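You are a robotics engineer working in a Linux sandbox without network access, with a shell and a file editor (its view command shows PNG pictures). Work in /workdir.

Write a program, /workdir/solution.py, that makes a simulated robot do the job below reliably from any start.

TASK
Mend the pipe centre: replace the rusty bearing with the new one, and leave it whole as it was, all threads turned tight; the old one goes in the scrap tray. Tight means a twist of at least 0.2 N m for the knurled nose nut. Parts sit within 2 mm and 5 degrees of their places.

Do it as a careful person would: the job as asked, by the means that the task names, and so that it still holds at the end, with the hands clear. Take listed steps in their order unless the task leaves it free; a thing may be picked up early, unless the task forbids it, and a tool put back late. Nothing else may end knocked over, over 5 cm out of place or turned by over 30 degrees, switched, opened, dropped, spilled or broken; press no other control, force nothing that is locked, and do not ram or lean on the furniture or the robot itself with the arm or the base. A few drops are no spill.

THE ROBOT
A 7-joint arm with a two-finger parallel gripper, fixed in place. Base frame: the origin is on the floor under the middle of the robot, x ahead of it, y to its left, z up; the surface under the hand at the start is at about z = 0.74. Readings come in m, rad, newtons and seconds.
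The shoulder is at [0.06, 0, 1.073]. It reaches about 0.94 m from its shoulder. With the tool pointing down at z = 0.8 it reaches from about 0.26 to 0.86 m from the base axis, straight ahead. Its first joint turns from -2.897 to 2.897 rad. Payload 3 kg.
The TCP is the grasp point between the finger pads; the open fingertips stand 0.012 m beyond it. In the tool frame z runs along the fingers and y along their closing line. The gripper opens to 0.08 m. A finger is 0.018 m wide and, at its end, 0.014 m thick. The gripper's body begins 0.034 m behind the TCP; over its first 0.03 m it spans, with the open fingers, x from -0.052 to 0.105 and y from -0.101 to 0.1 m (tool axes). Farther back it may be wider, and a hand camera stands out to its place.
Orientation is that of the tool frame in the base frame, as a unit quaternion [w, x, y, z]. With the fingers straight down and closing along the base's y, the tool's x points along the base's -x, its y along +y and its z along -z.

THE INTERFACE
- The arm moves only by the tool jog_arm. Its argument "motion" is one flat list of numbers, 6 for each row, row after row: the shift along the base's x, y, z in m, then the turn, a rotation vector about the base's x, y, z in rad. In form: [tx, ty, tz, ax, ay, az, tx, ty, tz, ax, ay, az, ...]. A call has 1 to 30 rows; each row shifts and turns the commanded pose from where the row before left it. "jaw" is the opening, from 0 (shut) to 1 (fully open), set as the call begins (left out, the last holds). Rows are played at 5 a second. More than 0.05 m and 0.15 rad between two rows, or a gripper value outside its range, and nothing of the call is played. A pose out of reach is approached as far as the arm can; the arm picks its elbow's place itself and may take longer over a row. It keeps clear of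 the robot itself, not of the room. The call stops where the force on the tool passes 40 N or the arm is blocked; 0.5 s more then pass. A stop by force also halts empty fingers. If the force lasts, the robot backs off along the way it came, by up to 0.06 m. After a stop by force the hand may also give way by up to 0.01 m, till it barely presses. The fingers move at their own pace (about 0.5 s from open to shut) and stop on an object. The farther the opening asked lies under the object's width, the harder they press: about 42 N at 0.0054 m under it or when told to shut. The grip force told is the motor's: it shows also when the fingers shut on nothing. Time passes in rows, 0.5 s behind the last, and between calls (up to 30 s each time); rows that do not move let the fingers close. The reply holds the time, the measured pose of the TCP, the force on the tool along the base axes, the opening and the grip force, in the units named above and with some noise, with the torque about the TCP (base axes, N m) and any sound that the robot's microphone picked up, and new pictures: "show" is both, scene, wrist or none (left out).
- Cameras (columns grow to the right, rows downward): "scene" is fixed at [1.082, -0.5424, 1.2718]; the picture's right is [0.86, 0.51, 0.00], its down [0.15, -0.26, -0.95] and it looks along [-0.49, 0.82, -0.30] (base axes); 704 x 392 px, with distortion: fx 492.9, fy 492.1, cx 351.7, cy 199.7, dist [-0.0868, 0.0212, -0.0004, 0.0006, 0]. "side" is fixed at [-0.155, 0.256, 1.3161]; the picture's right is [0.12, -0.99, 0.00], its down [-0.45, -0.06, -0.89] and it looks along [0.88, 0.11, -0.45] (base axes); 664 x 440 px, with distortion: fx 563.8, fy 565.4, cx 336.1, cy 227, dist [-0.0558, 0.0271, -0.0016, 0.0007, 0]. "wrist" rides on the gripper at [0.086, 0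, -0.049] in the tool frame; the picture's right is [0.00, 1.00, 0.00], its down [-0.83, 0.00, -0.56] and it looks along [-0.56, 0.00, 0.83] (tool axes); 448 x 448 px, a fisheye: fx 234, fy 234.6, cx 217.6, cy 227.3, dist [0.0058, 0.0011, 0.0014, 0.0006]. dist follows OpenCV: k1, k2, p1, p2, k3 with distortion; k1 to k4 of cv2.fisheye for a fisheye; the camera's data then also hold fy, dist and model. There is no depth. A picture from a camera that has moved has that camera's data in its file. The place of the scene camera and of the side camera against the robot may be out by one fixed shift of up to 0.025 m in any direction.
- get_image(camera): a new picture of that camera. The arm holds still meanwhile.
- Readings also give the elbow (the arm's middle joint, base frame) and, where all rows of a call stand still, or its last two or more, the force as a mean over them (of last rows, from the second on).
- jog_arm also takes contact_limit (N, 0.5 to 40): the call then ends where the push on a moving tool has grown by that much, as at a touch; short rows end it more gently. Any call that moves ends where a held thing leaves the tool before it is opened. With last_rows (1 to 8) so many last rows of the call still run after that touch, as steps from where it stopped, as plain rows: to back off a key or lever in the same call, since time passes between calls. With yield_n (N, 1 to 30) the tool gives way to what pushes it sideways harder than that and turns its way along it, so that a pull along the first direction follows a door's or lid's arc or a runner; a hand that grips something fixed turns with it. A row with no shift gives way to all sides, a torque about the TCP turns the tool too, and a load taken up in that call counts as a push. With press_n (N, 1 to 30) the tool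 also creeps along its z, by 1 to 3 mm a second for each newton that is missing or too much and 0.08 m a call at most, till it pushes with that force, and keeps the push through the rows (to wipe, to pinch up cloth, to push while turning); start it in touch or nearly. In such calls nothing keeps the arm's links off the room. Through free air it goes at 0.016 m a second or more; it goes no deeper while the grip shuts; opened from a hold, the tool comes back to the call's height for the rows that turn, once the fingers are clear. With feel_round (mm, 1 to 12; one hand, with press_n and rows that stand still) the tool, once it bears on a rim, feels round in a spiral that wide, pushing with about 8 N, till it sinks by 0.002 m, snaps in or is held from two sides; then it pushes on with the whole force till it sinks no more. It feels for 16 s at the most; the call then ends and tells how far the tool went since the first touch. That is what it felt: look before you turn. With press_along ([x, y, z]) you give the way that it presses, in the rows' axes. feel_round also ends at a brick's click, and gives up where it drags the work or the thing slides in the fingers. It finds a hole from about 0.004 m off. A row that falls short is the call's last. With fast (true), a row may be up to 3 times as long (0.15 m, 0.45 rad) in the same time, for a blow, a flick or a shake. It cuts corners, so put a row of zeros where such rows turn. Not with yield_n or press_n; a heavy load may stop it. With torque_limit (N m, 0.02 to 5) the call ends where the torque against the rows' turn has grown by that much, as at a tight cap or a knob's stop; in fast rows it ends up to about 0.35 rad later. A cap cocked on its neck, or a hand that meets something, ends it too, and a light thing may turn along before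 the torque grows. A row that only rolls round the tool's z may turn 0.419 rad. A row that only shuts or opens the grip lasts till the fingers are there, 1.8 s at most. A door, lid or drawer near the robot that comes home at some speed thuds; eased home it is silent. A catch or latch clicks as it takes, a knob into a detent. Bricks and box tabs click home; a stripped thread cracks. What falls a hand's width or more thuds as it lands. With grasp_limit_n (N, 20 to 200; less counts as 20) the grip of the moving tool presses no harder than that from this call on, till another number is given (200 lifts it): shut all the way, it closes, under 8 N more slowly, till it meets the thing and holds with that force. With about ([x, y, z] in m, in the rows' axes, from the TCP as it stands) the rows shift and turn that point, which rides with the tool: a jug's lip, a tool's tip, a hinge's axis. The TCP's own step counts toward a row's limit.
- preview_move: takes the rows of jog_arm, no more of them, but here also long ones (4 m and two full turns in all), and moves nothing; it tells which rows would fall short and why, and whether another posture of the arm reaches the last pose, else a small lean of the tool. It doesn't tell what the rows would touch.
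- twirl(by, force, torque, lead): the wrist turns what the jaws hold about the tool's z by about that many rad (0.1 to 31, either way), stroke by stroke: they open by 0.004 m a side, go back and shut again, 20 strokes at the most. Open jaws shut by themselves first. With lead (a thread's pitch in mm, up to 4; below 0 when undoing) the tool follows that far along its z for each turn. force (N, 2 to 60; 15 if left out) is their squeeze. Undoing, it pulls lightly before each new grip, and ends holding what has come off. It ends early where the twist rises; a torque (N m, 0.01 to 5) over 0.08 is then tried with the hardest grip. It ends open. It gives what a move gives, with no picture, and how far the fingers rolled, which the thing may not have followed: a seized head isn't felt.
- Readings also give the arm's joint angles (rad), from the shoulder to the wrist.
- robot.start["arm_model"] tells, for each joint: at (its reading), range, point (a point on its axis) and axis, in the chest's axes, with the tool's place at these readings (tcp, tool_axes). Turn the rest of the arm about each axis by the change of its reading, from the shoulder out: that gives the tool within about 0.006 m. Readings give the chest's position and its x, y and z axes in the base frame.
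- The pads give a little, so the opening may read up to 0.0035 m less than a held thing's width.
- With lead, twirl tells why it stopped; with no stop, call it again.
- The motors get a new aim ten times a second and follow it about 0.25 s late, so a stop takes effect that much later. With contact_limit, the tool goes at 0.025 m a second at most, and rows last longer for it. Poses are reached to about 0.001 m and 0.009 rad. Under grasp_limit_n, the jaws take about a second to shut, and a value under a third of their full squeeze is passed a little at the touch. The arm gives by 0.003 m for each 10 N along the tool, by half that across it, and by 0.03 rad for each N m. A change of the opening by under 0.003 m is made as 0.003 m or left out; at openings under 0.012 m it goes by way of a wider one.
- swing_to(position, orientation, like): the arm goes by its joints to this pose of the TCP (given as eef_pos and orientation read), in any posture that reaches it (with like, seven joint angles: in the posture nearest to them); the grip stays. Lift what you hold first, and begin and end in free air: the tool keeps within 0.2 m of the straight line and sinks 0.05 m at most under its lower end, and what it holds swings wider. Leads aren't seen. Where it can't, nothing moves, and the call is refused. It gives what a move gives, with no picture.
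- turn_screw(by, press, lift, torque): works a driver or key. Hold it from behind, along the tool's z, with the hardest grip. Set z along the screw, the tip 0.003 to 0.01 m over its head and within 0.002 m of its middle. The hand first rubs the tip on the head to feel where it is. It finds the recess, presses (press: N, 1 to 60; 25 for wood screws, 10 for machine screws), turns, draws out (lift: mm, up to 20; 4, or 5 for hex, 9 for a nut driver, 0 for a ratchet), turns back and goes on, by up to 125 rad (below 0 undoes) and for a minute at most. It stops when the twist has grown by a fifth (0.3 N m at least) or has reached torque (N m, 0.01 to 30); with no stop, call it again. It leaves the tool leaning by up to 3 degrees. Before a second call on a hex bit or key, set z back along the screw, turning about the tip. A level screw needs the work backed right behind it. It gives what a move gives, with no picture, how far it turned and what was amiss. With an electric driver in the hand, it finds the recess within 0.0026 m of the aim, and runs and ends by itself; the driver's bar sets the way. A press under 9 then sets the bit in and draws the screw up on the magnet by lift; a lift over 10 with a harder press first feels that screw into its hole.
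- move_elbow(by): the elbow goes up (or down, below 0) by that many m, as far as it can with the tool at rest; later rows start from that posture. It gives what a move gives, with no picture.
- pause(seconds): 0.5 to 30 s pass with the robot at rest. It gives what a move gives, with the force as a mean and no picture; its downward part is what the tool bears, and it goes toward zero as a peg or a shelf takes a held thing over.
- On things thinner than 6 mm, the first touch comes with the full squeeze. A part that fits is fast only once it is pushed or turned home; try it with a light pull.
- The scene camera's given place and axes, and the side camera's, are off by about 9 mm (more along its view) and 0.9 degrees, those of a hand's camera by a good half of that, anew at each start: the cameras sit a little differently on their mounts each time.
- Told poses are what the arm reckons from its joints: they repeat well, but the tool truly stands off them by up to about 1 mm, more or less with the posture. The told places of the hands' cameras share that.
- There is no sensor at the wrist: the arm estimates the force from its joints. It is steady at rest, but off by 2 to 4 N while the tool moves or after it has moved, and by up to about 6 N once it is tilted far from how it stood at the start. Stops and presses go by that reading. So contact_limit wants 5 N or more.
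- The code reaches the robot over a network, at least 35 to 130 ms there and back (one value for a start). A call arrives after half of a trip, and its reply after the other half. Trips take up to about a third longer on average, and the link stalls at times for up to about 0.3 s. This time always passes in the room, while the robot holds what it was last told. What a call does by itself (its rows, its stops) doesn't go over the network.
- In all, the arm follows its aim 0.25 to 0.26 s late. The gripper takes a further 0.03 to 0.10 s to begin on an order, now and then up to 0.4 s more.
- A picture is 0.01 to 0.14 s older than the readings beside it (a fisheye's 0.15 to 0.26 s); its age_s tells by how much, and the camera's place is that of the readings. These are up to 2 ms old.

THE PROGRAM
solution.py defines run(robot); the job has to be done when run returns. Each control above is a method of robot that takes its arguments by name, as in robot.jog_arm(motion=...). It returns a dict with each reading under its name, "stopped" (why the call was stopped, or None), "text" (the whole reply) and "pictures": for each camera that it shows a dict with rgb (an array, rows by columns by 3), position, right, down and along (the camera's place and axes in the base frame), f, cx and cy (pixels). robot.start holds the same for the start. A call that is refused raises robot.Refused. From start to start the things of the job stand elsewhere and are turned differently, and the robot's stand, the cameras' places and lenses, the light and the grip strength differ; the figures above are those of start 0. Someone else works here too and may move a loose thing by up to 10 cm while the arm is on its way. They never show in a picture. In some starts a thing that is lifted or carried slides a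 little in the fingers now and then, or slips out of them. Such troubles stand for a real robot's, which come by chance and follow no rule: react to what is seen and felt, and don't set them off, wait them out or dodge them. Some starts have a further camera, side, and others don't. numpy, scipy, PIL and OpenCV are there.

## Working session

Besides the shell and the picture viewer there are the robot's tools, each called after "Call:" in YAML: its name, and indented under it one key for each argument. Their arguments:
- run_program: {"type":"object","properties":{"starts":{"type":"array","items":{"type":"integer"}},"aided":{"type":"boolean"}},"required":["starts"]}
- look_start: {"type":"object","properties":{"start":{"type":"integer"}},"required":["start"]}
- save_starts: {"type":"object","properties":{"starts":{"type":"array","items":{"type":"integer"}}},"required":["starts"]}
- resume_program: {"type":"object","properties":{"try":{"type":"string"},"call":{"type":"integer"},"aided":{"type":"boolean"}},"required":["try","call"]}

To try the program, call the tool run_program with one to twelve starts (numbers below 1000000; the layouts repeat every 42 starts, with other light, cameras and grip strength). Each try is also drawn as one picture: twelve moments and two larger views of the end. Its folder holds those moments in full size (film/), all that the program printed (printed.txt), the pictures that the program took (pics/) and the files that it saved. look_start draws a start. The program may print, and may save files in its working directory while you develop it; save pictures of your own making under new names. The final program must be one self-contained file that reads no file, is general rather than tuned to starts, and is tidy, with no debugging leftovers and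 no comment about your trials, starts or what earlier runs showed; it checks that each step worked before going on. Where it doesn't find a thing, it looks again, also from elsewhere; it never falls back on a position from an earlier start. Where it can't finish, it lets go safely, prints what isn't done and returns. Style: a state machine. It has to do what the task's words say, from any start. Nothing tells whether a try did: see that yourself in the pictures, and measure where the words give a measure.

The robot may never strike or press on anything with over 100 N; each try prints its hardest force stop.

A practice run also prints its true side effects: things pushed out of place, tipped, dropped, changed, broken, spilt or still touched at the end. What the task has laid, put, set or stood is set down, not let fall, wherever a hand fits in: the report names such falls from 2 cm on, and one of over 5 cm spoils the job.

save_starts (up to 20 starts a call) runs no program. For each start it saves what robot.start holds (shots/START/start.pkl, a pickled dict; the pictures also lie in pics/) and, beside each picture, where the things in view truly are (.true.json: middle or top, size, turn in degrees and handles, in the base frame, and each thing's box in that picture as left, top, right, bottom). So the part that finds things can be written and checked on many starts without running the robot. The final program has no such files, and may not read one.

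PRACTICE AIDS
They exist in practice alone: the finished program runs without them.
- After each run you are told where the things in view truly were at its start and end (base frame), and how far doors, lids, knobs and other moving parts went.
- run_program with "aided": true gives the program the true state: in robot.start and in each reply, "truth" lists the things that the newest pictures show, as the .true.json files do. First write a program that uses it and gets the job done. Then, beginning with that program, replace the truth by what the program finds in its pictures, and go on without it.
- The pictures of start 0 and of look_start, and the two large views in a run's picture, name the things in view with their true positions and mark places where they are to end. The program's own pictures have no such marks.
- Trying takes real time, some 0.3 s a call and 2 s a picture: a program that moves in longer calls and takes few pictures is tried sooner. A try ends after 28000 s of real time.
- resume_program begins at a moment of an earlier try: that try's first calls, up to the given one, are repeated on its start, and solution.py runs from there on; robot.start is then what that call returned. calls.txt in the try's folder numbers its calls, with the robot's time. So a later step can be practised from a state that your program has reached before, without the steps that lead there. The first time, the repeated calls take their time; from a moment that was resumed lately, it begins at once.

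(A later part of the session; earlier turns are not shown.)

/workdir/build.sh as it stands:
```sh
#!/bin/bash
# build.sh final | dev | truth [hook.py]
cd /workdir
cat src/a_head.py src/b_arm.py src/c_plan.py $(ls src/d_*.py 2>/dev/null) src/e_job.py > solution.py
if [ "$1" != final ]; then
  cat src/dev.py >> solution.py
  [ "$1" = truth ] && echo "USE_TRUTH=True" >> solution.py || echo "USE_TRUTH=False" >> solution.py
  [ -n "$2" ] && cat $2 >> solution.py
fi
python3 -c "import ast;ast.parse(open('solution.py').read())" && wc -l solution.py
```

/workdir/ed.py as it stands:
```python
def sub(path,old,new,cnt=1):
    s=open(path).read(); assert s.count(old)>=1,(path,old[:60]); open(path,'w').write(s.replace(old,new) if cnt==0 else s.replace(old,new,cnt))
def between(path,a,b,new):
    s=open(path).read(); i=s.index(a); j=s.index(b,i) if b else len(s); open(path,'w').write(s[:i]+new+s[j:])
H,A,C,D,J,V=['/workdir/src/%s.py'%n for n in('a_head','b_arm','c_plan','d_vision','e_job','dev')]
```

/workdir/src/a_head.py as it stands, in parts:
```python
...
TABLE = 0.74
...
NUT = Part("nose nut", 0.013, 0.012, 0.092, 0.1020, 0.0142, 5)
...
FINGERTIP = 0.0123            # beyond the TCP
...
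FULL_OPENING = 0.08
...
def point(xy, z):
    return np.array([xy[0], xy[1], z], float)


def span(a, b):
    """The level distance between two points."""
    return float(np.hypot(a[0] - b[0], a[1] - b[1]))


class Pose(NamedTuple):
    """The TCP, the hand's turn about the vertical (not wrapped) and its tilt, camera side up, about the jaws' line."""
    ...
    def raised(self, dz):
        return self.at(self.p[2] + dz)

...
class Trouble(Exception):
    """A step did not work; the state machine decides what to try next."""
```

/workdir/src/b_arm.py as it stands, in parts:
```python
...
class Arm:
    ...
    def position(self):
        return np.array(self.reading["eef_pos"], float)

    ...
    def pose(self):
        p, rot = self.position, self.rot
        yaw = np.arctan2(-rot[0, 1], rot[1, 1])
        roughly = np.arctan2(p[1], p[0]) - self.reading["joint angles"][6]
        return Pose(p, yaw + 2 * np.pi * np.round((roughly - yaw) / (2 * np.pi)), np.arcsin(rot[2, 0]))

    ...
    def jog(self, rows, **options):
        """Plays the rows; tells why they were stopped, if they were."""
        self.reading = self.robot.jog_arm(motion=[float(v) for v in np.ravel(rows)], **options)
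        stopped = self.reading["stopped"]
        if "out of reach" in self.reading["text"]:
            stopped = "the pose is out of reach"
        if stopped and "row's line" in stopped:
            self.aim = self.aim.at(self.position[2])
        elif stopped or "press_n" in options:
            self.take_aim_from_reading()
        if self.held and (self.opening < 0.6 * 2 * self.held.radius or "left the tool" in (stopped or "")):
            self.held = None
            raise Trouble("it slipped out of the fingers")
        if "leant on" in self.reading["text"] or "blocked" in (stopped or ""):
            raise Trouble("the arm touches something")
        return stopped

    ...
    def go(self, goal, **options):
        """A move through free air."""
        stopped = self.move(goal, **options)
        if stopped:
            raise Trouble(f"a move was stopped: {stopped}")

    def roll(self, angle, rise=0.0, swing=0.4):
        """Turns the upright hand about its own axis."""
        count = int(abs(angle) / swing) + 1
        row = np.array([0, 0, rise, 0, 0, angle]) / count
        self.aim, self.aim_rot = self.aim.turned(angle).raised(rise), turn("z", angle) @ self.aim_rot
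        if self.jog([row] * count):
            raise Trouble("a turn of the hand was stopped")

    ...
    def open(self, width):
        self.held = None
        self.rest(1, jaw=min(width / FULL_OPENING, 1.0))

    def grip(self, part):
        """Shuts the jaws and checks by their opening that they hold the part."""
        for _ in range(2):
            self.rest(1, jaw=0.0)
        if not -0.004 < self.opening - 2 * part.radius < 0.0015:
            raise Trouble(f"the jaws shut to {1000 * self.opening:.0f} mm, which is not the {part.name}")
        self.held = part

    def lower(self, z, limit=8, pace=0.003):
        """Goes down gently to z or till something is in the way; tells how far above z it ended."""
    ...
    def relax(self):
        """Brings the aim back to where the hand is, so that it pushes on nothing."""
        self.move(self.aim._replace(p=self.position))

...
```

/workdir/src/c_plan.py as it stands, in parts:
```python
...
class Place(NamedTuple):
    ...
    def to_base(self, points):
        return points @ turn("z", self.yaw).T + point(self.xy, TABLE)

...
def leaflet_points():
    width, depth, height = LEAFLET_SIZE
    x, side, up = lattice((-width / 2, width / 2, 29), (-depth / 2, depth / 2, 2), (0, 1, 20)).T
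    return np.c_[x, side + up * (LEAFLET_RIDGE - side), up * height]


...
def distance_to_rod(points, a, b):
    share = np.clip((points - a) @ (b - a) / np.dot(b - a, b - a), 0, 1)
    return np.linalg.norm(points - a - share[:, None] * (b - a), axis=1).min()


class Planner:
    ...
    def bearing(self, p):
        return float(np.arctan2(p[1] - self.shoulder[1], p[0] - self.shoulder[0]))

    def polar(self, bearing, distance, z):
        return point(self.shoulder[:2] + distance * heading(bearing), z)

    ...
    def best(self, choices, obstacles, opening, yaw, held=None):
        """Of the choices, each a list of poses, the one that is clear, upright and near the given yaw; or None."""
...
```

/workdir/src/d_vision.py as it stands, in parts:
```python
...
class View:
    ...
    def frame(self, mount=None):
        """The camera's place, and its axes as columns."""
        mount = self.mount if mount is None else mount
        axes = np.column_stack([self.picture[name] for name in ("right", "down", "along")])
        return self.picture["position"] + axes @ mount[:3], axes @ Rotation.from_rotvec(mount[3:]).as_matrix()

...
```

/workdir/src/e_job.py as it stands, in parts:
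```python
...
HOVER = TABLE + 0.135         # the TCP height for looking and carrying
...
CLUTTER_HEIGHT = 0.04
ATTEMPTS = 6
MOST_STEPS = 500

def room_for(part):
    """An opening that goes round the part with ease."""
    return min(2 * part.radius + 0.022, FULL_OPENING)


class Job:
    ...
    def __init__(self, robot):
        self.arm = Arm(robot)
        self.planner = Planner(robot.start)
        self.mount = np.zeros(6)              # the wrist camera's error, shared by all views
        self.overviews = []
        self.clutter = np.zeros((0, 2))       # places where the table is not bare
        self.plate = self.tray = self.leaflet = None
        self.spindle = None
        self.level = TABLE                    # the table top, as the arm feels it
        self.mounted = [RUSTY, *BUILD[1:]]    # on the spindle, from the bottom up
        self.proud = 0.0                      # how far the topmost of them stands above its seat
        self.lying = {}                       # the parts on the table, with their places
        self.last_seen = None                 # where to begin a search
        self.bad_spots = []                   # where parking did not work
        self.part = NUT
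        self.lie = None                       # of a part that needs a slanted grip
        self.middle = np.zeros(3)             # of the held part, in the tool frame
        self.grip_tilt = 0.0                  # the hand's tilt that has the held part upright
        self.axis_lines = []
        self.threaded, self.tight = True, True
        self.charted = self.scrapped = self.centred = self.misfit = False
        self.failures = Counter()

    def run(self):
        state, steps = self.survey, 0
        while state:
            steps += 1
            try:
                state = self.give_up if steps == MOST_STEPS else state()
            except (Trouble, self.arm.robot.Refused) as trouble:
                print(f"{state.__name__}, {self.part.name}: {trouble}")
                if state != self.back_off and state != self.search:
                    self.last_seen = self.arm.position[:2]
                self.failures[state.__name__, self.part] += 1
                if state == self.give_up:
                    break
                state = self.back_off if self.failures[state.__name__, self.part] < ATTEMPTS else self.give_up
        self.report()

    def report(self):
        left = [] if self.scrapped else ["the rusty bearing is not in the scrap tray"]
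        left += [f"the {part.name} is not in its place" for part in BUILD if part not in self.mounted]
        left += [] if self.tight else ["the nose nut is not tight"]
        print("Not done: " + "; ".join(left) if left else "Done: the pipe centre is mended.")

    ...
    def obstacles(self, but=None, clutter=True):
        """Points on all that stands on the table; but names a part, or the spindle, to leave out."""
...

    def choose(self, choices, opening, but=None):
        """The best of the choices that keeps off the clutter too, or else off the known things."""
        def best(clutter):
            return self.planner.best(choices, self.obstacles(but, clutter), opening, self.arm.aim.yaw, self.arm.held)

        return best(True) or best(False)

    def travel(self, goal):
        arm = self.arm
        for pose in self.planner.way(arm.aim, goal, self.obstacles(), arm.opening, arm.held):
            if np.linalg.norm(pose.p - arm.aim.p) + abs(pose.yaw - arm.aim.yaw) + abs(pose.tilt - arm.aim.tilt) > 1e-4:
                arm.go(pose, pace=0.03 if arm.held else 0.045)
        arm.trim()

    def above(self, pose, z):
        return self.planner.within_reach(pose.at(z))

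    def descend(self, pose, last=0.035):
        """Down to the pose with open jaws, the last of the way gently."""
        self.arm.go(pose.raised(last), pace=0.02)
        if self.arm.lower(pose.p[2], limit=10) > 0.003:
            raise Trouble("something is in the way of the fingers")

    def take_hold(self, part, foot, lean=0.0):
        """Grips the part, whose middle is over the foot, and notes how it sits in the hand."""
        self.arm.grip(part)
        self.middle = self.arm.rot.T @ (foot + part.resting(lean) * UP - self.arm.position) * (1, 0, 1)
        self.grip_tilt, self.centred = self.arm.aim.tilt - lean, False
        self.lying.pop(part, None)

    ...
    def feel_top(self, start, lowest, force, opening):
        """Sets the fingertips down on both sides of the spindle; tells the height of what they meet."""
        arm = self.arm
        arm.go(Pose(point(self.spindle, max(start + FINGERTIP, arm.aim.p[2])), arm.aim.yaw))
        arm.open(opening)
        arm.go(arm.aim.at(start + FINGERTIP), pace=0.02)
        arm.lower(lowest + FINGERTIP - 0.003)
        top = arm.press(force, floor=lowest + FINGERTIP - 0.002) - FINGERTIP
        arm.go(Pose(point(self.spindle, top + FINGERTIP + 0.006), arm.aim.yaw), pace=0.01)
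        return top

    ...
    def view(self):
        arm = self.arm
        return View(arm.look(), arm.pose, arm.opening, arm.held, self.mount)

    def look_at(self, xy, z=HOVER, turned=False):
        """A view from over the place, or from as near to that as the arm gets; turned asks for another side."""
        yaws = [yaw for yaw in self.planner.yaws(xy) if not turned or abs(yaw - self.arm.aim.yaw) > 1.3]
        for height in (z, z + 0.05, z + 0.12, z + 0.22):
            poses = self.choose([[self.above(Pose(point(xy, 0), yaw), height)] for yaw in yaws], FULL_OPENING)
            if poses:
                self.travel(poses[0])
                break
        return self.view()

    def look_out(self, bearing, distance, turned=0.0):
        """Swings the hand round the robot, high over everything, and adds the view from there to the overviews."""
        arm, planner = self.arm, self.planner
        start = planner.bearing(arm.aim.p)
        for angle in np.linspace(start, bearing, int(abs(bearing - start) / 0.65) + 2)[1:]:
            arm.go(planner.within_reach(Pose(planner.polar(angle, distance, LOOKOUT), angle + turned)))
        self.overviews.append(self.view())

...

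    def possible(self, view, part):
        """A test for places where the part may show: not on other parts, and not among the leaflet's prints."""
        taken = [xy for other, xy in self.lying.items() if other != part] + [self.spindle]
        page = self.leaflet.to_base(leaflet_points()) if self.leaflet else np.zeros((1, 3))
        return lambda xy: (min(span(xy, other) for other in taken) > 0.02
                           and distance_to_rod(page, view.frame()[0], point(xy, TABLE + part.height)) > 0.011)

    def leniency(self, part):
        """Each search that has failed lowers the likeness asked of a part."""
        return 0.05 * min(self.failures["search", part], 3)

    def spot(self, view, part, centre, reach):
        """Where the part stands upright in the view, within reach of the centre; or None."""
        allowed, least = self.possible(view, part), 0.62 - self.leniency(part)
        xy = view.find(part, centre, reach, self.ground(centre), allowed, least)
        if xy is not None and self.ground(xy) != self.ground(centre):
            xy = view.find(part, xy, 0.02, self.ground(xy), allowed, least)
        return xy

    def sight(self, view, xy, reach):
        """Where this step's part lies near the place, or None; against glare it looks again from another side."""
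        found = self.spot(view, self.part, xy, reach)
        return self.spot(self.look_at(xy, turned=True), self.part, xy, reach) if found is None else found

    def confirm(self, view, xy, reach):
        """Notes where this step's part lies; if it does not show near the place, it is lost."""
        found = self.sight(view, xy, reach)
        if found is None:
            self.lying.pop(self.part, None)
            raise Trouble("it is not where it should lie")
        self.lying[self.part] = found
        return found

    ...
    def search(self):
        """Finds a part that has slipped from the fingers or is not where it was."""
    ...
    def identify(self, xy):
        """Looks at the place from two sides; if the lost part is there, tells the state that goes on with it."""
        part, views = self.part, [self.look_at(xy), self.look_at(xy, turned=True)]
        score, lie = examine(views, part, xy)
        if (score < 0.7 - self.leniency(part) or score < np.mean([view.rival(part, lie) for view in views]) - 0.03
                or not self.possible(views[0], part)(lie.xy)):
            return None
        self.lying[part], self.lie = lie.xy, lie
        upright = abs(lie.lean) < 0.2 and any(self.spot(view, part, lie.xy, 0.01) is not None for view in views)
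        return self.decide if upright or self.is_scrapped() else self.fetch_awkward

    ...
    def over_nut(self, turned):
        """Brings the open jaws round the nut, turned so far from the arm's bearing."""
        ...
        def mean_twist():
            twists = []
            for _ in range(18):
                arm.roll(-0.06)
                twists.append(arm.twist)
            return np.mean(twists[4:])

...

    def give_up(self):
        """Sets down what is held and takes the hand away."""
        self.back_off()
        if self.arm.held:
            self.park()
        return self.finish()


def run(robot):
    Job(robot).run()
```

```bash
cd /workdir && cat > e1.py <<'EOF'
from ed import *
sub(J,'''ATTEMPTS = 6
''','''NEAREST = 0.38                # to the shoulder, for the hand to look from
ATTEMPTS = 8
''')
between(J,'    def look_at(self','    def look_out','''    def look_at(self, xy, z=HOVER, unlike=()):
        """A view from over the place, or from as near to that as the arm gets, turned well away from unlike yaws."""
        planner = self.planner
        over = planner.polar(planner.bearing(xy), max(span(xy, planner.shoulder), NEAREST), 0)
        yaws = [yaw for yaw in planner.yaws(xy) if all(abs(np.sin(yaw - other)) > 0.85 for other in unlike)]
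        for height in (z, z + 0.05, z + 0.12, z + 0.22):
            poses = self.choose([[self.above(Pose(over, yaw), height)] for yaw in yaws], FULL_OPENING)
            if poses:
                self.travel(poses[0])
                break
        return self.view()

''')
between(J,'    def possible(self','    def spot(self','''    def possible(self, view, part):
        """A test for places where the part may show: not on other things, and not among the leaflet's prints."""
        taken = [(xy, other.radius) for other, xy in self.lying.items() if other != part]
        taken += [(self.spindle, 0.025), (self.planner.shoulder, NEAREST - 0.1)]
        page = self.leaflet.to_base(leaflet_points()) if self.leaflet else np.zeros((1, 3))
        return lambda xy: (all(span(xy, other) > radius + part.height / 2 for other, radius in taken)
                           and distance_to_rod(page, view.frame()[0], point(xy, TABLE + part.height)) > 0.011)

    def leniency(self, part):
        """Each search that has failed lowers the likeness asked of a part."""
        return 0.03 * min(self.failures["search", part], 4)

''')
sub(J,'''        return self.spot(self.look_at(xy, turned=True), self.part, xy, reach) if found is None else found
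''','''        if found is None:
            found = self.spot(self.look_at(xy, unlike=[self.arm.aim.yaw]), self.part, xy, reach)
        return found
''')
sub(J,'''        """Looks at the place from two sides; if the lost part is there, tells the state that goes on with it."""
        part, views = self.part, [self.look_at(xy), self.look_at(xy, turned=True)]
''','''        """Looks at the place from three sides; if the lost part is there, tells the state that goes on with it."""
        part, views, yaws = self.part, [], []
        for _ in range(3):
            views.append(self.look_at(xy, unlike=yaws))
            yaws.append(self.arm.aim.yaw)
''')
sub(J,'''        arm.open(opening)
        arm.roll(poses[4].yaw - poses[0].yaw)
        self.take_hold(part, foot)
''','''        arm.open(opening)
        arm.go(poses[0].raised(0.003))
        arm.roll(poses[4].yaw - poses[0].yaw)
        arm.go(poses[4], pace=0.0015)
        self.take_hold(part, foot)
''')
sub(J,"        arm.lower(lowest + FINGERTIP - 0.003)\n","        arm.lower(lowest + FINGERTIP - 0.003, pace=0.002)\n")
EOF
python3 e1.py && grep -n "turned=" src/*.py; sed -n 1,60p tune2.py; cat mk1.py
```

```text
src/e_job.py:219:    def look_out(self, bearing, distance, turned=0.0):
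from vlib import *
import sys,time
cv2.setNumThreads(1)
M=prog(); parts={q.name:q for q in M.FACES}

D=pickle.load(open('ident.pkl','rb')); seen=[]; T=[];F=[]; t0=time.time()
for d in sorted(D,key=lambda d:-d['score']):
    part=parts[d['part']]
    if any(r==(d['run'],d['part'],d['true']) and np.hypot(*(d['xy']-x))<.02 for r,x in seen) or not d['true'] and (d['score']<.5): continue
    if d['true'] and d['tilt']%180==0 and part!=M.CONE: continue
    seen.append(((d['run'],d['part'],d['true']),d['xy'])); p=d['pics'][0]
    V=[view(M,p,p['mount']) for p in d['pics']]; s,l=M.examine(V,part,d['xy'])
    ok=all(M.span(l.xy,xy)>parts[n].radius+part.height/2 for n,xy in p['lying'].items() if n!=part.name) and M.span(l.xy,p['spindle'])>.025+part.height/2
    if d['true']: T.append('%s%d %.2f(e%.0f l%.0f f%.0f)'%(part.name[:3],d['tilt'],s,1000*M.span(l.xy,d['c']),np.degrees(l.lean),1000*l.floor))
    elif ok and s>np.mean([v.rival(part,l) for v in V])-.03: F.append((round(float(s),2),part.name[:3],d['run'][9:],p['n'],int(np.degrees(l.lean))))
print(sys.argv[1],'%.0fs'%(time.time()-t0),len(seen)); print(' true',*T); print(' false',*sorted(F)[::-1][:10])
# dataset of identify() view groups: (run, part, pics, guess xy, truth or None)
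from vlib import *
import glob,re,sys
D=[]
for run in sorted(sum((glob.glob('runs/%s_*'%r) for r in sys.argv[1:]),[])):
    P={p['n']:p for p in load(run)}; last=[]
    for l in open(run+'/log.txt'):
        w=l.split()
        if w and w[0].isdigit() and int(w[0]) in P: last.append(P[int(w[0])])
        m=re.match(r'\s+examine ([23]) (.*?) (\d\.\d\d) err \[ *(\S+) +(\S+?) *\] floor (\S+) lean (\S+) way (\S+) .*centre\': \[(.*?)\].*tilt\': (\d+)',l)
        if m:
            pics=last[-int(m[1]):]; c=np.array(eval(m[9])); xy=c[:2]+np.array([float(m[4]),float(m[5])])/1000
            fresh=all(TRUE[m[2]] in p['T'] for p in pics); stale=not all(p['T'] for p in pics)
            if stale: continue
            true=fresh and np.hypot(*(xy-c[:2]))<(.035 if m[2]=='cone' else .02)
            D.append(dict(run=run[5:],part=m[2],pics=pics,xy=xy,true=true,c=c,tilt=int(m[10]),score=float(m[3]),lean=float(m[7]),floor=float(m[6])))
pickle.dump(D,open('ident.pkl','wb')); print(len(D),sum(d['true'] for d in D))
F=sorted([d for d in D if not d['true']],key=lambda d:-d['score']); ims=[]; seen=[]
for d in F:
    if any(r==d['run'] and np.hypot(*(d['xy']-x))<.04 for r,x in seen): continue
    seen.append((d['run'],d['xy']))
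    for p in d['pics'][:2]:
        im=rect(p['pic'],d['xy'],.76+d['floor'],.05,.00067).copy(); cv2.putText(im,'%s %s %.2f'%(d['run'][9:],d['part'][:4],d['score']),(3,14),0,.45,(255,255,0)); ims.append(im)
mont(ims[:40],8)
```

```bash
cd /workdir && cat > e2.py <<'EOF'
from ed import *
between(J,'    def run(self):','    def report(self):','''    def run(self):
        state, steps = self.survey, 0
        while state:
            steps += 1
            state = self.attempt(state if steps < MOST_STEPS else self.give_up)
        self.report()

    def attempt(self, state):
        """Runs a state and tells the next: after a trouble that is back_off, and give_up after too many of a kind."""
        try:
            return state()
        except (Trouble, self.arm.robot.Refused) as trouble:
            print(f"{state.__name__}, {self.part.name}: {trouble}")
            if isinstance(trouble, Hindrance):
                self.shunned.append(self.arm.aim)
            if state not in (self.back_off, self.search):
                self.last_seen = self.arm.position[:2]
            self.failures[state.__name__, self.part] += 1
            return self.back_off if self.failures[state.__name__, self.part] < ATTEMPTS else self.give_up

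''')
sub(J,'''        self.bad_spots = []                   # where parking did not work
''','''        self.bad_spots = []                   # where parking did not work
        self.shunned = []                     # poses in which the arm was hindered
''')
between(J,'    def choose(self','    def travel(','''    def choose(self, choices, opening, but=None):
        """The best of the choices; if it can, one that keeps off the clutter and is unlike the shunned poses."""
        fresh = [poses for poses in choices if not any(
            span(poses[0].p, pose.p) < 0.05 and abs(poses[0].yaw - pose.yaw) < 0.4 for pose in self.shunned)]
        for options, clutter in ((fresh, True), (fresh, False), (choices, False)):
            poses = self.planner.best(options, self.obstacles(but, clutter), opening, self.arm.aim.yaw, self.arm.held)
            if poses:
                return poses
        return None

''')
between(J,'    def give_up(self):','def run(robot)','''    def put_down(self):
        """Lowers the held part right where the hand is, till it stands, and lets go."""
        self.arm.lower(self.level + FINGERTIP)
        self.arm.relax()
        self.arm.open(FULL_OPENING)
        return self.back_off

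    def give_up(self):
        """Sets down what is held and takes the hand away."""
        self.attempt(self.back_off)
        for state in (self.park, self.park, self.put_down):
            if self.arm.held:
                self.attempt(state)
        self.attempt(self.finish)
        return None


''')
sub(H,'''    """A step did not work; the state machine decides what to try next."""
''','''    """A step did not work; the state machine decides what to try next."""


class Hindrance(Trouble):
    """The arm did not get where it was sent."""
''')
sub(A,'raise Trouble("the arm touches something")','raise Hindrance("the arm touches something")')
sub(A,'raise Trouble(f"a move was stopped','raise Hindrance(f"a move was stopped')
sub(A,'raise Trouble("a turn of the hand','raise Hindrance("a turn of the hand')
sub(J,'raise Trouble("something is in the way of the fingers")','raise Hindrance("something is in the way of the fingers")')
EOF
python3 e2.py && ./build.sh dev hook3.py
```

```text
1633 solution.py
```

Call:
run_program:
  starts: [84,89,91,95,98,101]
  aided: true

```text
start 84: the program ran to its end; ended at 1360 s after 872 calls; force stops 0; side effects: none; picture: runs/020_start84/film.png
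truly, at the start (base frame, m): new bearing middle [0.606, 0.56, 0.746], turned -14.0 degrees; centre cone middle [0.488, 0.559, 0.802], turned -45.0 degrees; retaining collar middle [0.488, 0.559, 0.828], turned -45.0 degrees; knurled nose nut middle [0.488, 0.559, 0.838], turned -45.0 degrees; centre scrap top [0.63, 0.408, 0.744], turned -16.0 degrees
truly, at the end (base frame, m): new bearing middle [0.488, 0.559, 0.79], turned -48.0 degrees; centre cone middle [0.488, 0.559, 0.802], turned 130.0 degrees; retaining collar middle [0.487, 0.559, 0.828], turned 178.0 degrees; knurled nose nut middle [0.488, 0.559, 0.838], turned -5.0 degrees; rusty bearing middle [0.628, 0.407, 0.75], turned -77.0 degrees; centre scrap top [0.63, 0.408, 0.744], turned -16.0 degrees; scrap tray middle [0.63, 0.408, 0.752], turned -16.0 degrees; leaflet middle [0.737, 0.723, 0.873], turned -34.0 degrees
#368 fetch, small bearing: the jaws shut to 0 mm, which is not the small bearing
#467 park, cone: it is not where it should lie
#503 park, cone: it is not where it should lie
#538 park, cone: it is not where it should lie
#591 fetch, cone: it slipped out of the fingers
#870 The nose nut holds against 0.33 N m.
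#872 Done: the pipe centre is mended.

start 89: the program ran to its end; ended at 1367 s after 857 calls; force stops 0; side effects: none; picture: runs/020_start89/film.png
truly, at the start (base frame, m): new bearing middle [0.297, 0.714, 0.746], turned 176.0 degrees; centre cone middle [0.417, 0.559, 0.802], turned -45.0 degrees; retaining collar middle [0.417, 0.559, 0.828], turned -45.0 degrees; knurled nose nut middle [0.417, 0.559, 0.838], turned -45.0 degrees; centre scrap top [0.554, 0.27, 0.744], turned -16.0 degrees; scrap tray middle [0.554, 0.27, 0.752], turned -16.0 degrees
truly, at the end (base frame, m): new bearing middle [0.417, 0.558, 0.79], turned 145.0 degrees; centre cone middle [0.417, 0.559, 0.802], turned 129.0 degrees; retaining collar middle [0.417, 0.559, 0.828], turned -54.0 degrees; knurled nose nut middle [0.417, 0.559, 0.838], turned 7.0 degrees; rusty bearing middle [0.552, 0.276, 0.75], turned -135.0 degrees; centre scrap top [0.554, 0.27, 0.744], turned -16.0 degrees; leaflet middle [0.545, 0.821, 0.873], turned -31.0 degrees; scrap tray middle [0.554, 0.27, 0.752], turned -16.0 degrees
#519 park, cone: it is not where it should lie
#554 park, cone: it is not where it should lie
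#855 The nose nut holds against 0.31 N m.
#857 Done: the pipe centre is mended.

start 91: the program ran to its end; ended at 972 s after 679 calls; force stops 0; side effects: none; picture: runs/020_start91/film.png
truly, at the start (base frame, m): new bearing middle [0.533, 0.395, 0.746], turned 76.0 degrees; centre cone middle [0.573, 0.502, 0.802], turned 135.0 degrees; retaining collar middle [0.573, 0.502, 0.828], turned 135.0 degrees; knurled nose nut middle [0.573, 0.502, 0.838], turned 135.0 degrees; centre scrap top [0.288, 0.718, 0.744], turned 143.0 degrees; leaflet middle [0.428, 0.264, 0.873], turned 140.0 degrees; shim case middle [0.007, 0.573, 0.757], turned 129.0 degrees
truly, at the end (base frame, m): new bearing middle [0.573, 0.502, 0.79], turned -40.0 degrees; centre cone middle [0.573, 0.502, 0.802], turned 120.0 degrees; retaining collar middle [0.573, 0.502, 0.828], turned 117.0 degrees; knurled nose nut middle [0.573, 0.502, 0.838], turned -7.0 degrees; rusty bearing middle [0.283, 0.716, 0.75], turned 72.0 degrees; centre scrap top [0.288, 0.718, 0.744], turned 143.0 degrees; leaflet middle [0.428, 0.264, 0.873], turned 140.0 degrees; scrap tray middle [0.288, 0.718, 0.752], turned 143.0 degrees
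#677 The nose nut holds against 0.32 N m.
#679 Done: the pipe centre is mended.

start 95: the program ran to its end; ended at 1525 s after 946 calls; force stops 0; side effects: none; picture: runs/020_start95/film.png
truly, at the start (base frame, m): new bearing middle [0.271, 0.707, 0.746], turned -74.0 degrees; centre cone middle [0.382, 0.594, 0.802], turned -45.0 degrees; retaining collar middle [0.382, 0.594, 0.828], turned -45.0 degrees; knurled nose nut middle [0.382, 0.594, 0.838], turned -45.0 degrees; centre scrap top [0.655, 0.453, 0.744], turned -84.0 degrees
truly, at the end (base frame, m): new bearing middle [0.382, 0.594, 0.79], turned -81.0 degrees; centre cone middle [0.382, 0.594, 0.802], turned 18.0 degrees; retaining collar middle [0.382, 0.594, 0.828], turned 75.0 degrees; knurled nose nut middle [0.382, 0.594, 0.838], turned 117.0 degrees; rusty bearing middle [0.653, 0.46, 0.75], turned -37.0 degrees; centre scrap top [0.655, 0.454, 0.744], turned -84.0 degrees; leaflet middle [0.556, 0.831, 0.873], turned -47.0 degrees; scrap tray middle [0.655, 0.454, 0.752], turned -84.0 degrees
#232 fetch, new bearing: the jaws shut to 0 mm, which is not the new bearing
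#254 fetch, new bearing: it slipped out of the fingers
#385 fetch, small bearing: it slipped out of the fingers
#480 fetch_awkward, cone: it slipped out of the fingers
#504 park, cone: it slipped out of the fingers
#539 park, cone: it is not where it should lie
#564 park, cone: it slipped out of the fingers
#600 park, cone: it is not where it should lie
#667 park, cone: it slipped out of the fingers
#944 The nose nut holds against 0.22 N m.
#946 Done: the pipe centre is mended.

start 98: the program ran to its end; ended at 1170 s after 769 calls; force stops 0; side effects: none; picture: runs/020_start98/film.png
truly, at the start (base frame, m): new bearing middle [0.399, 0.577, 0.746], turned -27.0 degrees; centre cone middle [0.523, 0.594, 0.802], turned -45.0 degrees; retaining collar middle [0.523, 0.594, 0.828], turned -45.0 degrees; knurled nose nut middle [0.523, 0.594, 0.838], turned -45.0 degrees; centre scrap top [0.609, 0.364, 0.744], turned -23.0 degrees
truly, at the end (base frame, m): new bearing middle [0.523, 0.594, 0.79], turned -114.0 degrees; centre cone middle [0.523, 0.594, 0.802], turned 128.0 degrees; retaining collar middle [0.523, 0.593, 0.828], turned -64.0 degrees; knurled nose nut middle [0.523, 0.594, 0.838], turned -127.0 degrees; rusty bearing middle [0.611, 0.362, 0.75], turned -123.0 degrees; centre scrap top [0.609, 0.364, 0.744], turned -23.0 degrees; leaflet middle [0.686, 0.826, 0.873], turned -42.0 degrees; scrap tray middle [0.609, 0.364, 0.752], turned -23.0 degrees
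#394 fetch, small bearing: the jaws shut to 0 mm, which is not the small bearing
#493 park, cone: it is not where it should lie
#767 The nose nut holds against 0.24 N m.
#769 Done: the pipe centre is mended.

start 101: the program ran to its end; ended at 1244 s after 805 calls; force stops 0; side effects: none; picture: runs/020_start101/film.png
truly, at the start (base frame, m): new bearing middle [0.215, 0.723, 0.746], turned -54.0 degrees; centre cone middle [0.453, 0.594, 0.802], turned -45.0 degrees; retaining collar middle [0.453, 0.594, 0.828], turned -45.0 degrees; knurled nose nut middle [0.453, 0.594, 0.838], turned -45.0 degrees; centre scrap top [0.728, 0.349, 0.744], turned -55.0 degrees
truly, at the end (base frame, m): new bearing middle [0.452, 0.594, 0.79], turned 22.0 degrees; centre cone middle [0.452, 0.594, 0.802], turned 76.0 degrees; retaining collar middle [0.452, 0.594, 0.828], turned 156.0 degrees; knurled nose nut middle [0.453, 0.594, 0.838], turned 97.0 degrees; rusty bearing middle [0.725, 0.354, 0.75], turned -161.0 degrees; centre scrap top [0.728, 0.349, 0.744], turned -55.0 degrees; leaflet middle [0.565, 0.835, 0.873], turned -42.0 degrees; scrap tray middle [0.728, 0.349, 0.752], turned -55.0 degrees
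#442 fetch, cone: it slipped out of the fingers
#478 park, cone: it is not where it should lie
#587 park, collar: it slipped out of the fingers
#803 The nose nut holds against 0.21 N m.
#805 Done: the pipe centre is mended.
```

```bash
cd /workdir && cat > tw.py <<'EOF'
import re,glob,sys,numpy as np
for run in sorted(sum((glob.glob('runs/%s_*'%r) for r in sys.argv[1:]),[])):
    L=open(run+'/log.txt').read().split('\n')
    R=[l for l in L if 'tighten.mean_twist.roll' in l]
    if len(R)<36: continue
    R=R[-36:]
    lag=np.array([float(re.search(r'\(([-+.\d]+)\)',l)[1]) for l in R]); T=np.array([float(re.search(r' T(\S+)',l)[1]) for l in R]); g=np.array([float(re.search(r' g(\d+)',l)[1]) for l in R])
    m=[l for l in L if 'holds against' in l]
    print(run[5:], 'g %.0f'%g[22:].mean(),'T %.2f'%(T[22:].mean()-T[4:18].mean()),'lag %.2f'%((lag[22:].mean()-lag[4:18].mean())/.03), 'sdT %.2f sdlag %.2f'%(T[22:].std(),lag[22:].std()/.03), m and m[0][-10:])
EOF
python3 tw.py 017 018 020
```

```text
017_start43 g 47 T 0.29 lag 0.19 sdT 0.11 sdlag 0.10  0.24 N m.
017_start45 g 43 T 0.24 lag 0.34 sdT 0.13 sdlag 0.13  0.29 N m.
017_start46 g 41 T 0.29 lag 0.41 sdT 0.11 sdlag 0.07  0.35 N m.
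017_start50 g 47 T 0.21 lag 0.38 sdT 0.11 sdlag 0.09  0.30 N m.
017_start52 g 49 T 0.27 lag 0.41 sdT 0.11 sdlag 0.13  0.34 N m.
017_start54 g 42 T 0.32 lag 0.38 sdT 0.07 sdlag 0.10  0.35 N m.
017_start58 g 37 T 0.28 lag 0.22 sdT 0.09 sdlag 0.10  0.25 N m.
017_start61 g 40 T 0.21 lag 0.24 sdT 0.05 sdlag 0.13  0.22 N m.
017_start68 g 50 T 0.35 lag 0.10 sdT 0.12 sdlag 0.12  0.23 N m.
017_start70 g 51 T 0.21 lag 0.25 sdT 0.12 sdlag 0.13  0.23 N m.
017_start75 g 49 T 0.23 lag 0.23 sdT 0.11 sdlag 0.14  0.23 N m.
017_start78 g 44 T 0.19 lag 0.51 sdT 0.18 sdlag 0.09  0.35 N m.
018_start101 g 41 T 0.28 lag 0.41 sdT 0.16 sdlag 0.10  0.35 N m.
018_start102 g 43 T 0.27 lag 0.41 sdT 0.11 sdlag 0.08  0.34 N m.
018_start105 g 46 T 0.20 lag 0.30 sdT 0.08 sdlag 0.13  0.25 N m.
018_start117 g 41 T 0.31 lag 0.35 sdT 0.13 sdlag 0.10  0.33 N m.
018_start84 g 51 T 0.24 lag 0.20 sdT 0.13 sdlag 0.12  0.22 N m.
018_start89 g 50 T 0.23 lag 0.35 sdT 0.11 sdlag 0.09  0.29 N m.
018_start91 g 39 T 0.33 lag 0.20 sdT 0.07 sdlag 0.09  0.27 N m.
018_start95 g 38 T 0.27 lag 0.45 sdT 0.12 sdlag 0.08  0.36 N m.
018_start97 g 40 T 0.18 lag 0.29 sdT 0.13 sdlag 0.10  0.24 N m.
018_start98 g 50 T 0.26 lag 0.30 sdT 0.09 sdlag 0.10  0.29 N m.
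020_start101 g 41 T 0.12 lag 0.30 sdT 0.10 sdlag 0.11  0.21 N m.
020_start84 g 52 T 0.24 lag 0.41 sdT 0.11 sdlag 0.13  0.33 N m.
020_start89 g 50 T 0.28 lag 0.34 sdT 0.10 sdlag 0.09  0.31 N m.
020_start91 g 39 T 0.27 lag 0.37 sdT 0.10 sdlag 0.10  0.32 N m.
020_start95 g 38 T 0.21 lag 0.23 sdT 0.06 sdlag 0.14  0.22 N m.
020_start98 g 50 T 0.23 lag 0.26 sdT 0.10 sdlag 0.13  0.24 N m.
```

```bash
cd /workdir && cp -r src src_bak4 && cat > hook4.py <<'EOF'
def DEV_HOOK(job,tap):
    finish=job.finish; arm=job.arm
    def series():
        T=[]
        for _ in range(36): arm.roll(-0.04); T.append(arm.reading['wrist_torque'][2])
        return np.mean(T[6:])
    def finish2():
        if job.tight:
            job.part=NUT; R=[]
            for _ in range(2):
                job.over_nut(1.6); i=series(); job.over_nut(1.6); arm.grip(NUT); g=arm.reading['finger_force']; R.append(series()-i); arm.open(room_for(NUT))
            print('long twist',np.round(R,2),'g %.0f'%g)
        return finish()
    finish2.__name__='finish'; job.finish=finish2
EOF
./build.sh dev hook4.py
```

```text
1626 solution.py
```

Call:
run_program:
  starts: [86,90,117,58,85,96,100,120,88,110,109,112]
  aided: true

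```text
start 86: the program ran to its end; ended at 962 s after 770 calls; force stops 0; side effects: none; picture: runs/021_start86/film.png
truly, at the start (base frame, m): new bearing middle [0.445, 0.619, 0.746], turned -157.0 degrees; centre cone middle [0.488, 0.488, 0.802], turned -45.0 degrees; retaining collar middle [0.488, 0.488, 0.828], turned -45.0 degrees; knurled nose nut middle [0.488, 0.488, 0.838], turned -45.0 degrees; centre scrap top [0.581, 0.251, 0.744], turned -34.0 degrees
truly, at the end (base frame, m): new bearing middle [0.488, 0.488, 0.79], turned -152.0 degrees; centre cone middle [0.488, 0.488, 0.802], turned -45.0 degrees; retaining collar middle [0.488, 0.488, 0.828], turned -70.0 degrees; knurled nose nut middle [0.488, 0.488, 0.838], turned -167.0 degrees; rusty bearing middle [0.579, 0.256, 0.75], turned -155.0 degrees; centre scrap top [0.581, 0.251, 0.744], turned -34.0 degrees; leaflet middle [0.737, 0.606, 0.873], turned -55.0 degrees; scrap tray middle [0.581, 0.251, 0.752], turned -34.0 degrees
#426 fit, nose nut: it slipped out of the fingers
#606 The nose nut holds against 0.25 N m.
#768 long twist [0.25 0.3 ] g 39
#770 Done: the pipe centre is mended.

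start 90: the program ran to its end; ended at 889 s after 718 calls; force stops 1, the hardest at 40 N; side effects: none; picture: runs/021_start90/film.png
truly, at the start (base frame, m): new bearing middle [0.382, 0.445, 0.746], turned -127.0 degrees; centre cone middle [0.382, 0.594, 0.802], turned -45.0 degrees; retaining collar middle [0.382, 0.594, 0.828], turned -45.0 degrees; knurled nose nut middle [0.382, 0.594, 0.838], turned -45.0 degrees; centre scrap top [0.517, 0.401, 0.744], turned -34.0 degrees
truly, at the end (base frame, m): new bearing middle [0.382, 0.594, 0.79], turned -134.0 degrees; centre cone middle [0.382, 0.594, 0.802], turned -45.0 degrees; retaining collar middle [0.381, 0.594, 0.828], turned -87.0 degrees; knurled nose nut middle [0.382, 0.594, 0.838], turned 132.0 degrees; rusty bearing middle [0.516, 0.402, 0.75], turned -171.0 degrees; centre scrap top [0.517, 0.401, 0.744], turned -34.0 degrees; leaflet middle [0.506, 0.756, 0.873], turned -59.0 degrees; scrap tray middle [0.517, 0.401, 0.752], turned -34.0 degrees
#554 The nose nut holds against 0.32 N m.
#716 long twist [0.27 0.28] g 45
#718 Done: the pipe centre is mended.

start 117: the program ran to its end; ended at 931 s after 750 calls; force stops 0; side effects: none; picture: runs/021_start117/film.png
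truly, at the start (base frame, m): new bearing middle [0.558, 0.337, 0.746], turned 80.0 degrees; centre cone middle [0.573, 0.502, 0.802], turned 135.0 degrees; retaining collar middle [0.573, 0.502, 0.828], turned 135.0 degrees; knurled nose nut middle [0.573, 0.502, 0.838], turned 135.0 degrees; centre scrap top [0.383, 0.644, 0.744], turned 145.0 degrees; leaflet middle [0.36, 0.27, 0.873], turned 138.0 degrees
truly, at the end (base frame, m): new bearing middle [0.573, 0.502, 0.79], turned 86.0 degrees; centre cone middle [0.573, 0.502, 0.802], turned 105.0 degrees; retaining collar middle [0.573, 0.502, 0.828], turned 126.0 degrees; knurled nose nut middle [0.573, 0.502, 0.838], turned 42.0 degrees; rusty bearing middle [0.383, 0.649, 0.75], turned 64.0 degrees; centre scrap top [0.383, 0.644, 0.744], turned 145.0 degrees; scrap tray middle [0.383, 0.644, 0.752], turned 145.0 degrees; leaflet middle [0.36, 0.27, 0.873], turned 138.0 degrees
#130 park, collar: it slipped out of the fingers
#243 fetch, new bearing: it slipped out of the fingers
#586 The nose nut holds against 0.33 N m.
#748 long twist [0.33 0.31] g 41
#750 Done: the pipe centre is mended.

start 58: the program ran to its end; ended at 925 s after 730 calls; force stops 0; side effects: none; picture: runs/021_start58/film.png
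truly, at the start (base frame, m): new bearing middle [0.425, 0.675, 0.746], turned -120.0 degrees; centre cone middle [0.559, 0.488, 0.802], turned -45.0 degrees; retaining collar middle [0.559, 0.488, 0.828], turned -45.0 degrees; knurled nose nut middle [0.559, 0.488, 0.838], turned -45.0 degrees; centre scrap top [0.85, 0.311, 0.744], turned -7.0 degrees
truly, at the end (base frame, m): new bearing middle [0.559, 0.488, 0.79], turned -123.0 degrees; centre cone middle [0.559, 0.488, 0.802], turned -40.0 degrees; retaining collar middle [0.559, 0.488, 0.828], turned -100.0 degrees; knurled nose nut middle [0.559, 0.488, 0.838], turned 149.0 degrees; rusty bearing middle [0.848, 0.313, 0.75], turned 142.0 degrees; centre scrap top [0.85, 0.311, 0.744], turned -7.0 degrees; leaflet middle [0.702, 0.713, 0.873], turned -55.0 degrees; scrap tray middle [0.85, 0.311, 0.752], turned -7.0 degrees
#352 fetch, cone: the jaws shut to 0 mm, which is not the cone
#566 The nose nut holds against 0.24 N m.
#728 long twist [0.32 0.22] g 37
#730 Done: the pipe centre is mended.

start 85: the program ran to its end; ended at 543 s after 292 calls; force stops 0; side effects: none; picture: runs/021_start85/film.png
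truly, at the start (base frame, m): new bearing middle [0.439, 0.795, 0.746], turned -98.0 degrees; centre cone middle [0.488, 0.488, 0.802], turned -45.0 degrees; retaining collar middle [0.488, 0.488, 0.828], turned -45.0 degrees; knurled nose nut middle [0.488, 0.488, 0.838], turned -45.0 degrees; centre scrap top [0.663, 0.34, 0.744], turned -6.0 degrees
truly, at the end (base frame, m): new bearing middle [0.439, 0.795, 0.746], turned -98.0 degrees; bearing spacer middle [0.348, 0.308, 0.746], turned -47.0 degrees; small front bearing middle [0.408, 0.629, 0.745], turned -48.0 degrees; centre cone middle [0.507, 0.327, 0.76], turned -43.0 degrees; retaining collar middle [0.348, 0.549, 0.744], turned -61.0 degrees; knurled nose nut middle [0.406, 0.433, 0.746], turned 135.0 degrees; rusty bearing middle [0.668, 0.347, 0.75], turned -4.0 degrees; centre scrap top [0.663, 0.34, 0.744], turned -6.0 degrees; leaflet middle [0.706, 0.589, 0.873], turned -47.0 degrees; spindle grease tub middle [0.403, 1.068, 0.775], turned 45.0 degrees
#109 park, nose nut: it slipped out of the fingers
#231 fetch_awkward, new bearing: a move was stopped: the pose is out of reach
#239 fetch_awkward, new bearing: a move was stopped: the pose is out of reach
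#247 fetch_awkward, new bearing: a move was stopped: the pose is out of reach
#255 fetch_awkward, new bearing: a move was stopped: the pose is out of reach
#263 fetch_awkward, new bearing: a move was stopped: the pose is out of reach
#272 fetch_awkward, new bearing: a move was stopped: the pose is out of reach
#280 fetch_awkward, new bearing: a move was stopped: the pose is out of reach
#288 fetch_awkward, new bearing: a move was stopped: the pose is out of reach
#292 Not done: the new bearing is not in its place; the spacer is not in its place; the small bearing is not in its place; the cone is not in its place; th

start 96: the program ran to its end; ended at 899 s after 734 calls; force stops 0; side effects: none; picture: runs/021_start96/film.png
truly, at the start (base frame, m): new bearing middle [0.237, 0.82, 0.746], turned 52.0 degrees; centre cone middle [0.417, 0.559, 0.802], turned -45.0 degrees; retaining collar middle [0.417, 0.559, 0.828], turned -45.0 degrees; knurled nose nut middle [0.417, 0.559, 0.838], turned -45.0 degrees; centre scrap top [0.554, 0.355, 0.744], turned -10.0 degrees
truly, at the end (base frame, m): new bearing middle [0.417, 0.559, 0.79], turned 124.0 degrees; centre cone middle [0.418, 0.559, 0.802], turned -74.0 degrees; retaining collar middle [0.418, 0.559, 0.828], turned -40.0 degrees; knurled nose nut middle [0.417, 0.559, 0.838], turned 149.0 degrees; rusty bearing middle [0.547, 0.358, 0.75], turned -112.0 degrees; centre scrap top [0.554, 0.355, 0.744], turned -10.0 degrees; leaflet middle [0.558, 0.791, 0.873], turned -50.0 degrees; scrap tray middle [0.554, 0.355, 0.752], turned -10.0 degrees
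#570 The nose nut holds against 0.25 N m.
#732 long twist [0.27 0.25] g 52
#734 Done: the pipe centre is mended.

start 100: the program ran to its end; ended at 890 s after 712 calls; force stops 0; side effects: none; picture: runs/021_start100/film.png
truly, at the start (base frame, m): new bearing middle [0.425, 0.675, 0.746], turned -120.0 degrees; centre cone middle [0.559, 0.488, 0.802], turned -45.0 degrees; retaining collar middle [0.559, 0.488, 0.828], turned -45.0 degrees; knurled nose nut middle [0.559, 0.488, 0.838], turned -45.0 degrees; centre scrap top [0.85, 0.311, 0.744], turned -7.0 degrees
truly, at the end (base frame, m): new bearing middle [0.559, 0.488, 0.79], turned -123.0 degrees; centre cone middle [0.559, 0.488, 0.802], turned -30.0 degrees; retaining collar middle [0.559, 0.487, 0.828], turned -100.0 degrees; knurled nose nut middle [0.559, 0.488, 0.838], turned 150.0 degrees; rusty bearing middle [0.85, 0.314, 0.75], turned 7.0 degrees; centre scrap top [0.85, 0.311, 0.744], turned -7.0 degrees; leaflet middle [0.702, 0.713, 0.873], turned -55.0 degrees; scrap tray middle [0.85, 0.311, 0.752], turned -7.0 degrees
#548 The nose nut holds against 0.28 N m.
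#710 long twist [0.25 0.28] g 47
#712 Done: the pipe centre is mended.

start 120: the program ran to its end; ended at 991 s after 773 calls; force stops 0; side effects: none; picture: runs/021_start120/film.png
truly, at the start (base frame, m): new bearing middle [0.665, 0.561, 0.746], turned -54.0 degrees; centre cone middle [0.594, 0.523, 0.802], turned -45.0 degrees; retaining collar middle [0.594, 0.523, 0.828], turned -45.0 degrees; knurled nose nut middle [0.594, 0.523, 0.838], turned -45.0 degrees; centre scrap top [0.735, 0.303, 0.744], turned -30.0 degrees
truly, at the end (base frame, m): new bearing middle [0.594, 0.523, 0.79], turned -158.0 degrees; centre cone middle [0.594, 0.523, 0.802], turned -75.0 degrees; retaining collar middle [0.594, 0.524, 0.828], turned -55.0 degrees; knurled nose nut middle [0.594, 0.523, 0.838], turned -13.0 degrees; rusty bearing middle [0.737, 0.309, 0.75], turned -127.0 degrees; centre scrap top [0.735, 0.303, 0.744], turned -30.0 degrees; leaflet middle [0.838, 0.675, 0.873], turned -64.0 degrees; scrap tray middle [0.735, 0.303, 0.752], turned -30.0 degrees
#458 fit, nose nut: it does not go on to the spindle
#609 The nose nut holds against 0.33 N m.
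#771 long twist [0.26 0.32] g 42
#773 Done: the pipe centre is mended.

start 88: the program ran to its end; ended at 929 s after 734 calls; force stops 0; side effects: none; picture: runs/021_start88/film.png
truly, at the start (base frame, m): new bearing middle [0.515, 0.669, 0.746], turned -138.0 degrees; centre cone middle [0.594, 0.523, 0.802], turned -45.0 degrees; retaining collar middle [0.594, 0.523, 0.828], turned -45.0 degrees; knurled nose nut middle [0.594, 0.523, 0.838], turned -45.0 degrees; centre scrap top [0.797, 0.308, 0.744], turned -29.0 degrees
truly, at the end (base frame, m): new bearing middle [0.594, 0.523, 0.79], turned -74.0 degrees; centre cone middle [0.594, 0.523, 0.802], turned 0.0 degrees; retaining collar middle [0.594, 0.524, 0.828], turned -130.0 degrees; knurled nose nut middle [0.594, 0.523, 0.838], turned -62.0 degrees; rusty bearing middle [0.791, 0.309, 0.75], turned -127.0 degrees; centre scrap top [0.797, 0.308, 0.744], turned -29.0 degrees; leaflet middle [0.793, 0.57, 0.873], turned -45.0 degrees; scrap tray middle [0.797, 0.308, 0.752], turned -29.0 degrees
#570 The nose nut holds against 0.28 N m.
#732 long twist [0.24 0.21] g 45
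#734 Done: the pipe centre is mended.

start 110: the program ran to its end; ended at 903 s after 720 calls; force stops 0; side effects: none; picture: runs/021_start110/film.png
truly, at the start (base frame, m): new bearing middle [0.364, 0.66, 0.746], turned -169.0 degrees; centre cone middle [0.629, 0.559, 0.802], turned -45.0 degrees; retaining collar middle [0.629, 0.559, 0.828], turned -45.0 degrees; knurled nose nut middle [0.629, 0.559, 0.838], turned -45.0 degrees; centre scrap top [0.763, 0.3, 0.744], turned -61.0 degrees
truly, at the end (base frame, m): new bearing middle [0.629, 0.559, 0.79], turned -175.0 degrees; centre cone middle [0.629, 0.559, 0.802], turned -60.0 degrees; retaining collar middle [0.63, 0.558, 0.828], turned -70.0 degrees; knurled nose nut middle [0.629, 0.559, 0.838], turned -61.0 degrees; rusty bearing middle [0.755, 0.302, 0.75], turned -171.0 degrees; centre scrap top [0.763, 0.3, 0.744], turned -61.0 degrees; leaflet middle [0.842, 0.695, 0.873], turned -47.0 degrees; scrap tray middle [0.763, 0.3, 0.752], turned -61.0 degrees
#556 The nose nut holds against 0.28 N m.
#718 long twist [0.25 0.3 ] g 46
#720 Done: the pipe centre is mended.

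start 109: the program ran to its end; ended at 1247 s after 947 calls; force stops 1, the hardest at 40 N; side effects: none; picture: runs/021_start109/film.png
truly, at the start (base frame, m): new bearing middle [0.472, 0.7, 0.746], turned 55.0 degrees; centre cone middle [0.523, 0.594, 0.802], turned -45.0 degrees; retaining collar middle [0.523, 0.594, 0.828], turned -45.0 degrees; knurled nose nut middle [0.523, 0.594, 0.838], turned -45.0 degrees; centre scrap top [0.646, 0.354, 0.744], turned -30.0 degrees; scrap tray middle [0.646, 0.354, 0.752], turned -30.0 degrees
truly, at the end (base frame, m): new bearing middle [0.524, 0.594, 0.79], turned 121.0 degrees; centre cone middle [0.523, 0.594, 0.802], turned -91.0 degrees; retaining collar middle [0.523, 0.594, 0.828], turned -87.0 degrees; knurled nose nut middle [0.523, 0.594, 0.838], turned 77.0 degrees; rusty bearing middle [0.638, 0.356, 0.75], turned -127.0 degrees; centre scrap top [0.646, 0.354, 0.744], turned -30.0 degrees; leaflet middle [0.64, 0.743, 0.873], turned -44.0 degrees; scrap tray middle [0.646, 0.354, 0.752], turned -30.0 degrees
#260 fetch, new bearing: it slipped out of the fingers
#337 fit, spacer: it slipped out of the fingers
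#541 fetch, nose nut: it slipped out of the fingers
#717 tighten, nose nut: it turns under 0.19 N m
#783 The nose nut holds against 0.29 N m.
#945 long twist [0.3  0.26] g 42
#947 Done: the pipe centre is mended.

start 112: the program ran to its end; ended at 956 s after 739 calls; force stops 0; side effects: none; picture: runs/021_start112/film.png
truly, at the start (base frame, m): new bearing middle [0.368, 0.713, 0.746], turned -30.0 degrees; centre cone middle [0.417, 0.629, 0.802], turned -45.0 degrees; retaining collar middle [0.417, 0.629, 0.828], turned -45.0 degrees; knurled nose nut middle [0.417, 0.629, 0.838], turned -45.0 degrees; centre scrap top [0.475, 0.402, 0.744], turned -48.0 degrees
truly, at the end (base frame, m): new bearing middle [0.418, 0.629, 0.79], turned -22.0 degrees; centre cone middle [0.417, 0.629, 0.802], turned -30.0 degrees; retaining collar middle [0.417, 0.63, 0.828], turned -70.0 degrees; knurled nose nut middle [0.417, 0.629, 0.838], turned -171.0 degrees; rusty bearing middle [0.469, 0.401, 0.75], turned 179.0 degrees; centre scrap top [0.475, 0.402, 0.744], turned -48.0 degrees; leaflet middle [0.566, 0.751, 0.873], turned -38.0 degrees; scrap tray middle [0.475, 0.402, 0.752], turned -48.0 degrees
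#575 The nose nut holds against 0.23 N m.
#737 long twist [0.22 0.28] g 41
#739 Done: the pipe centre is mended.
```

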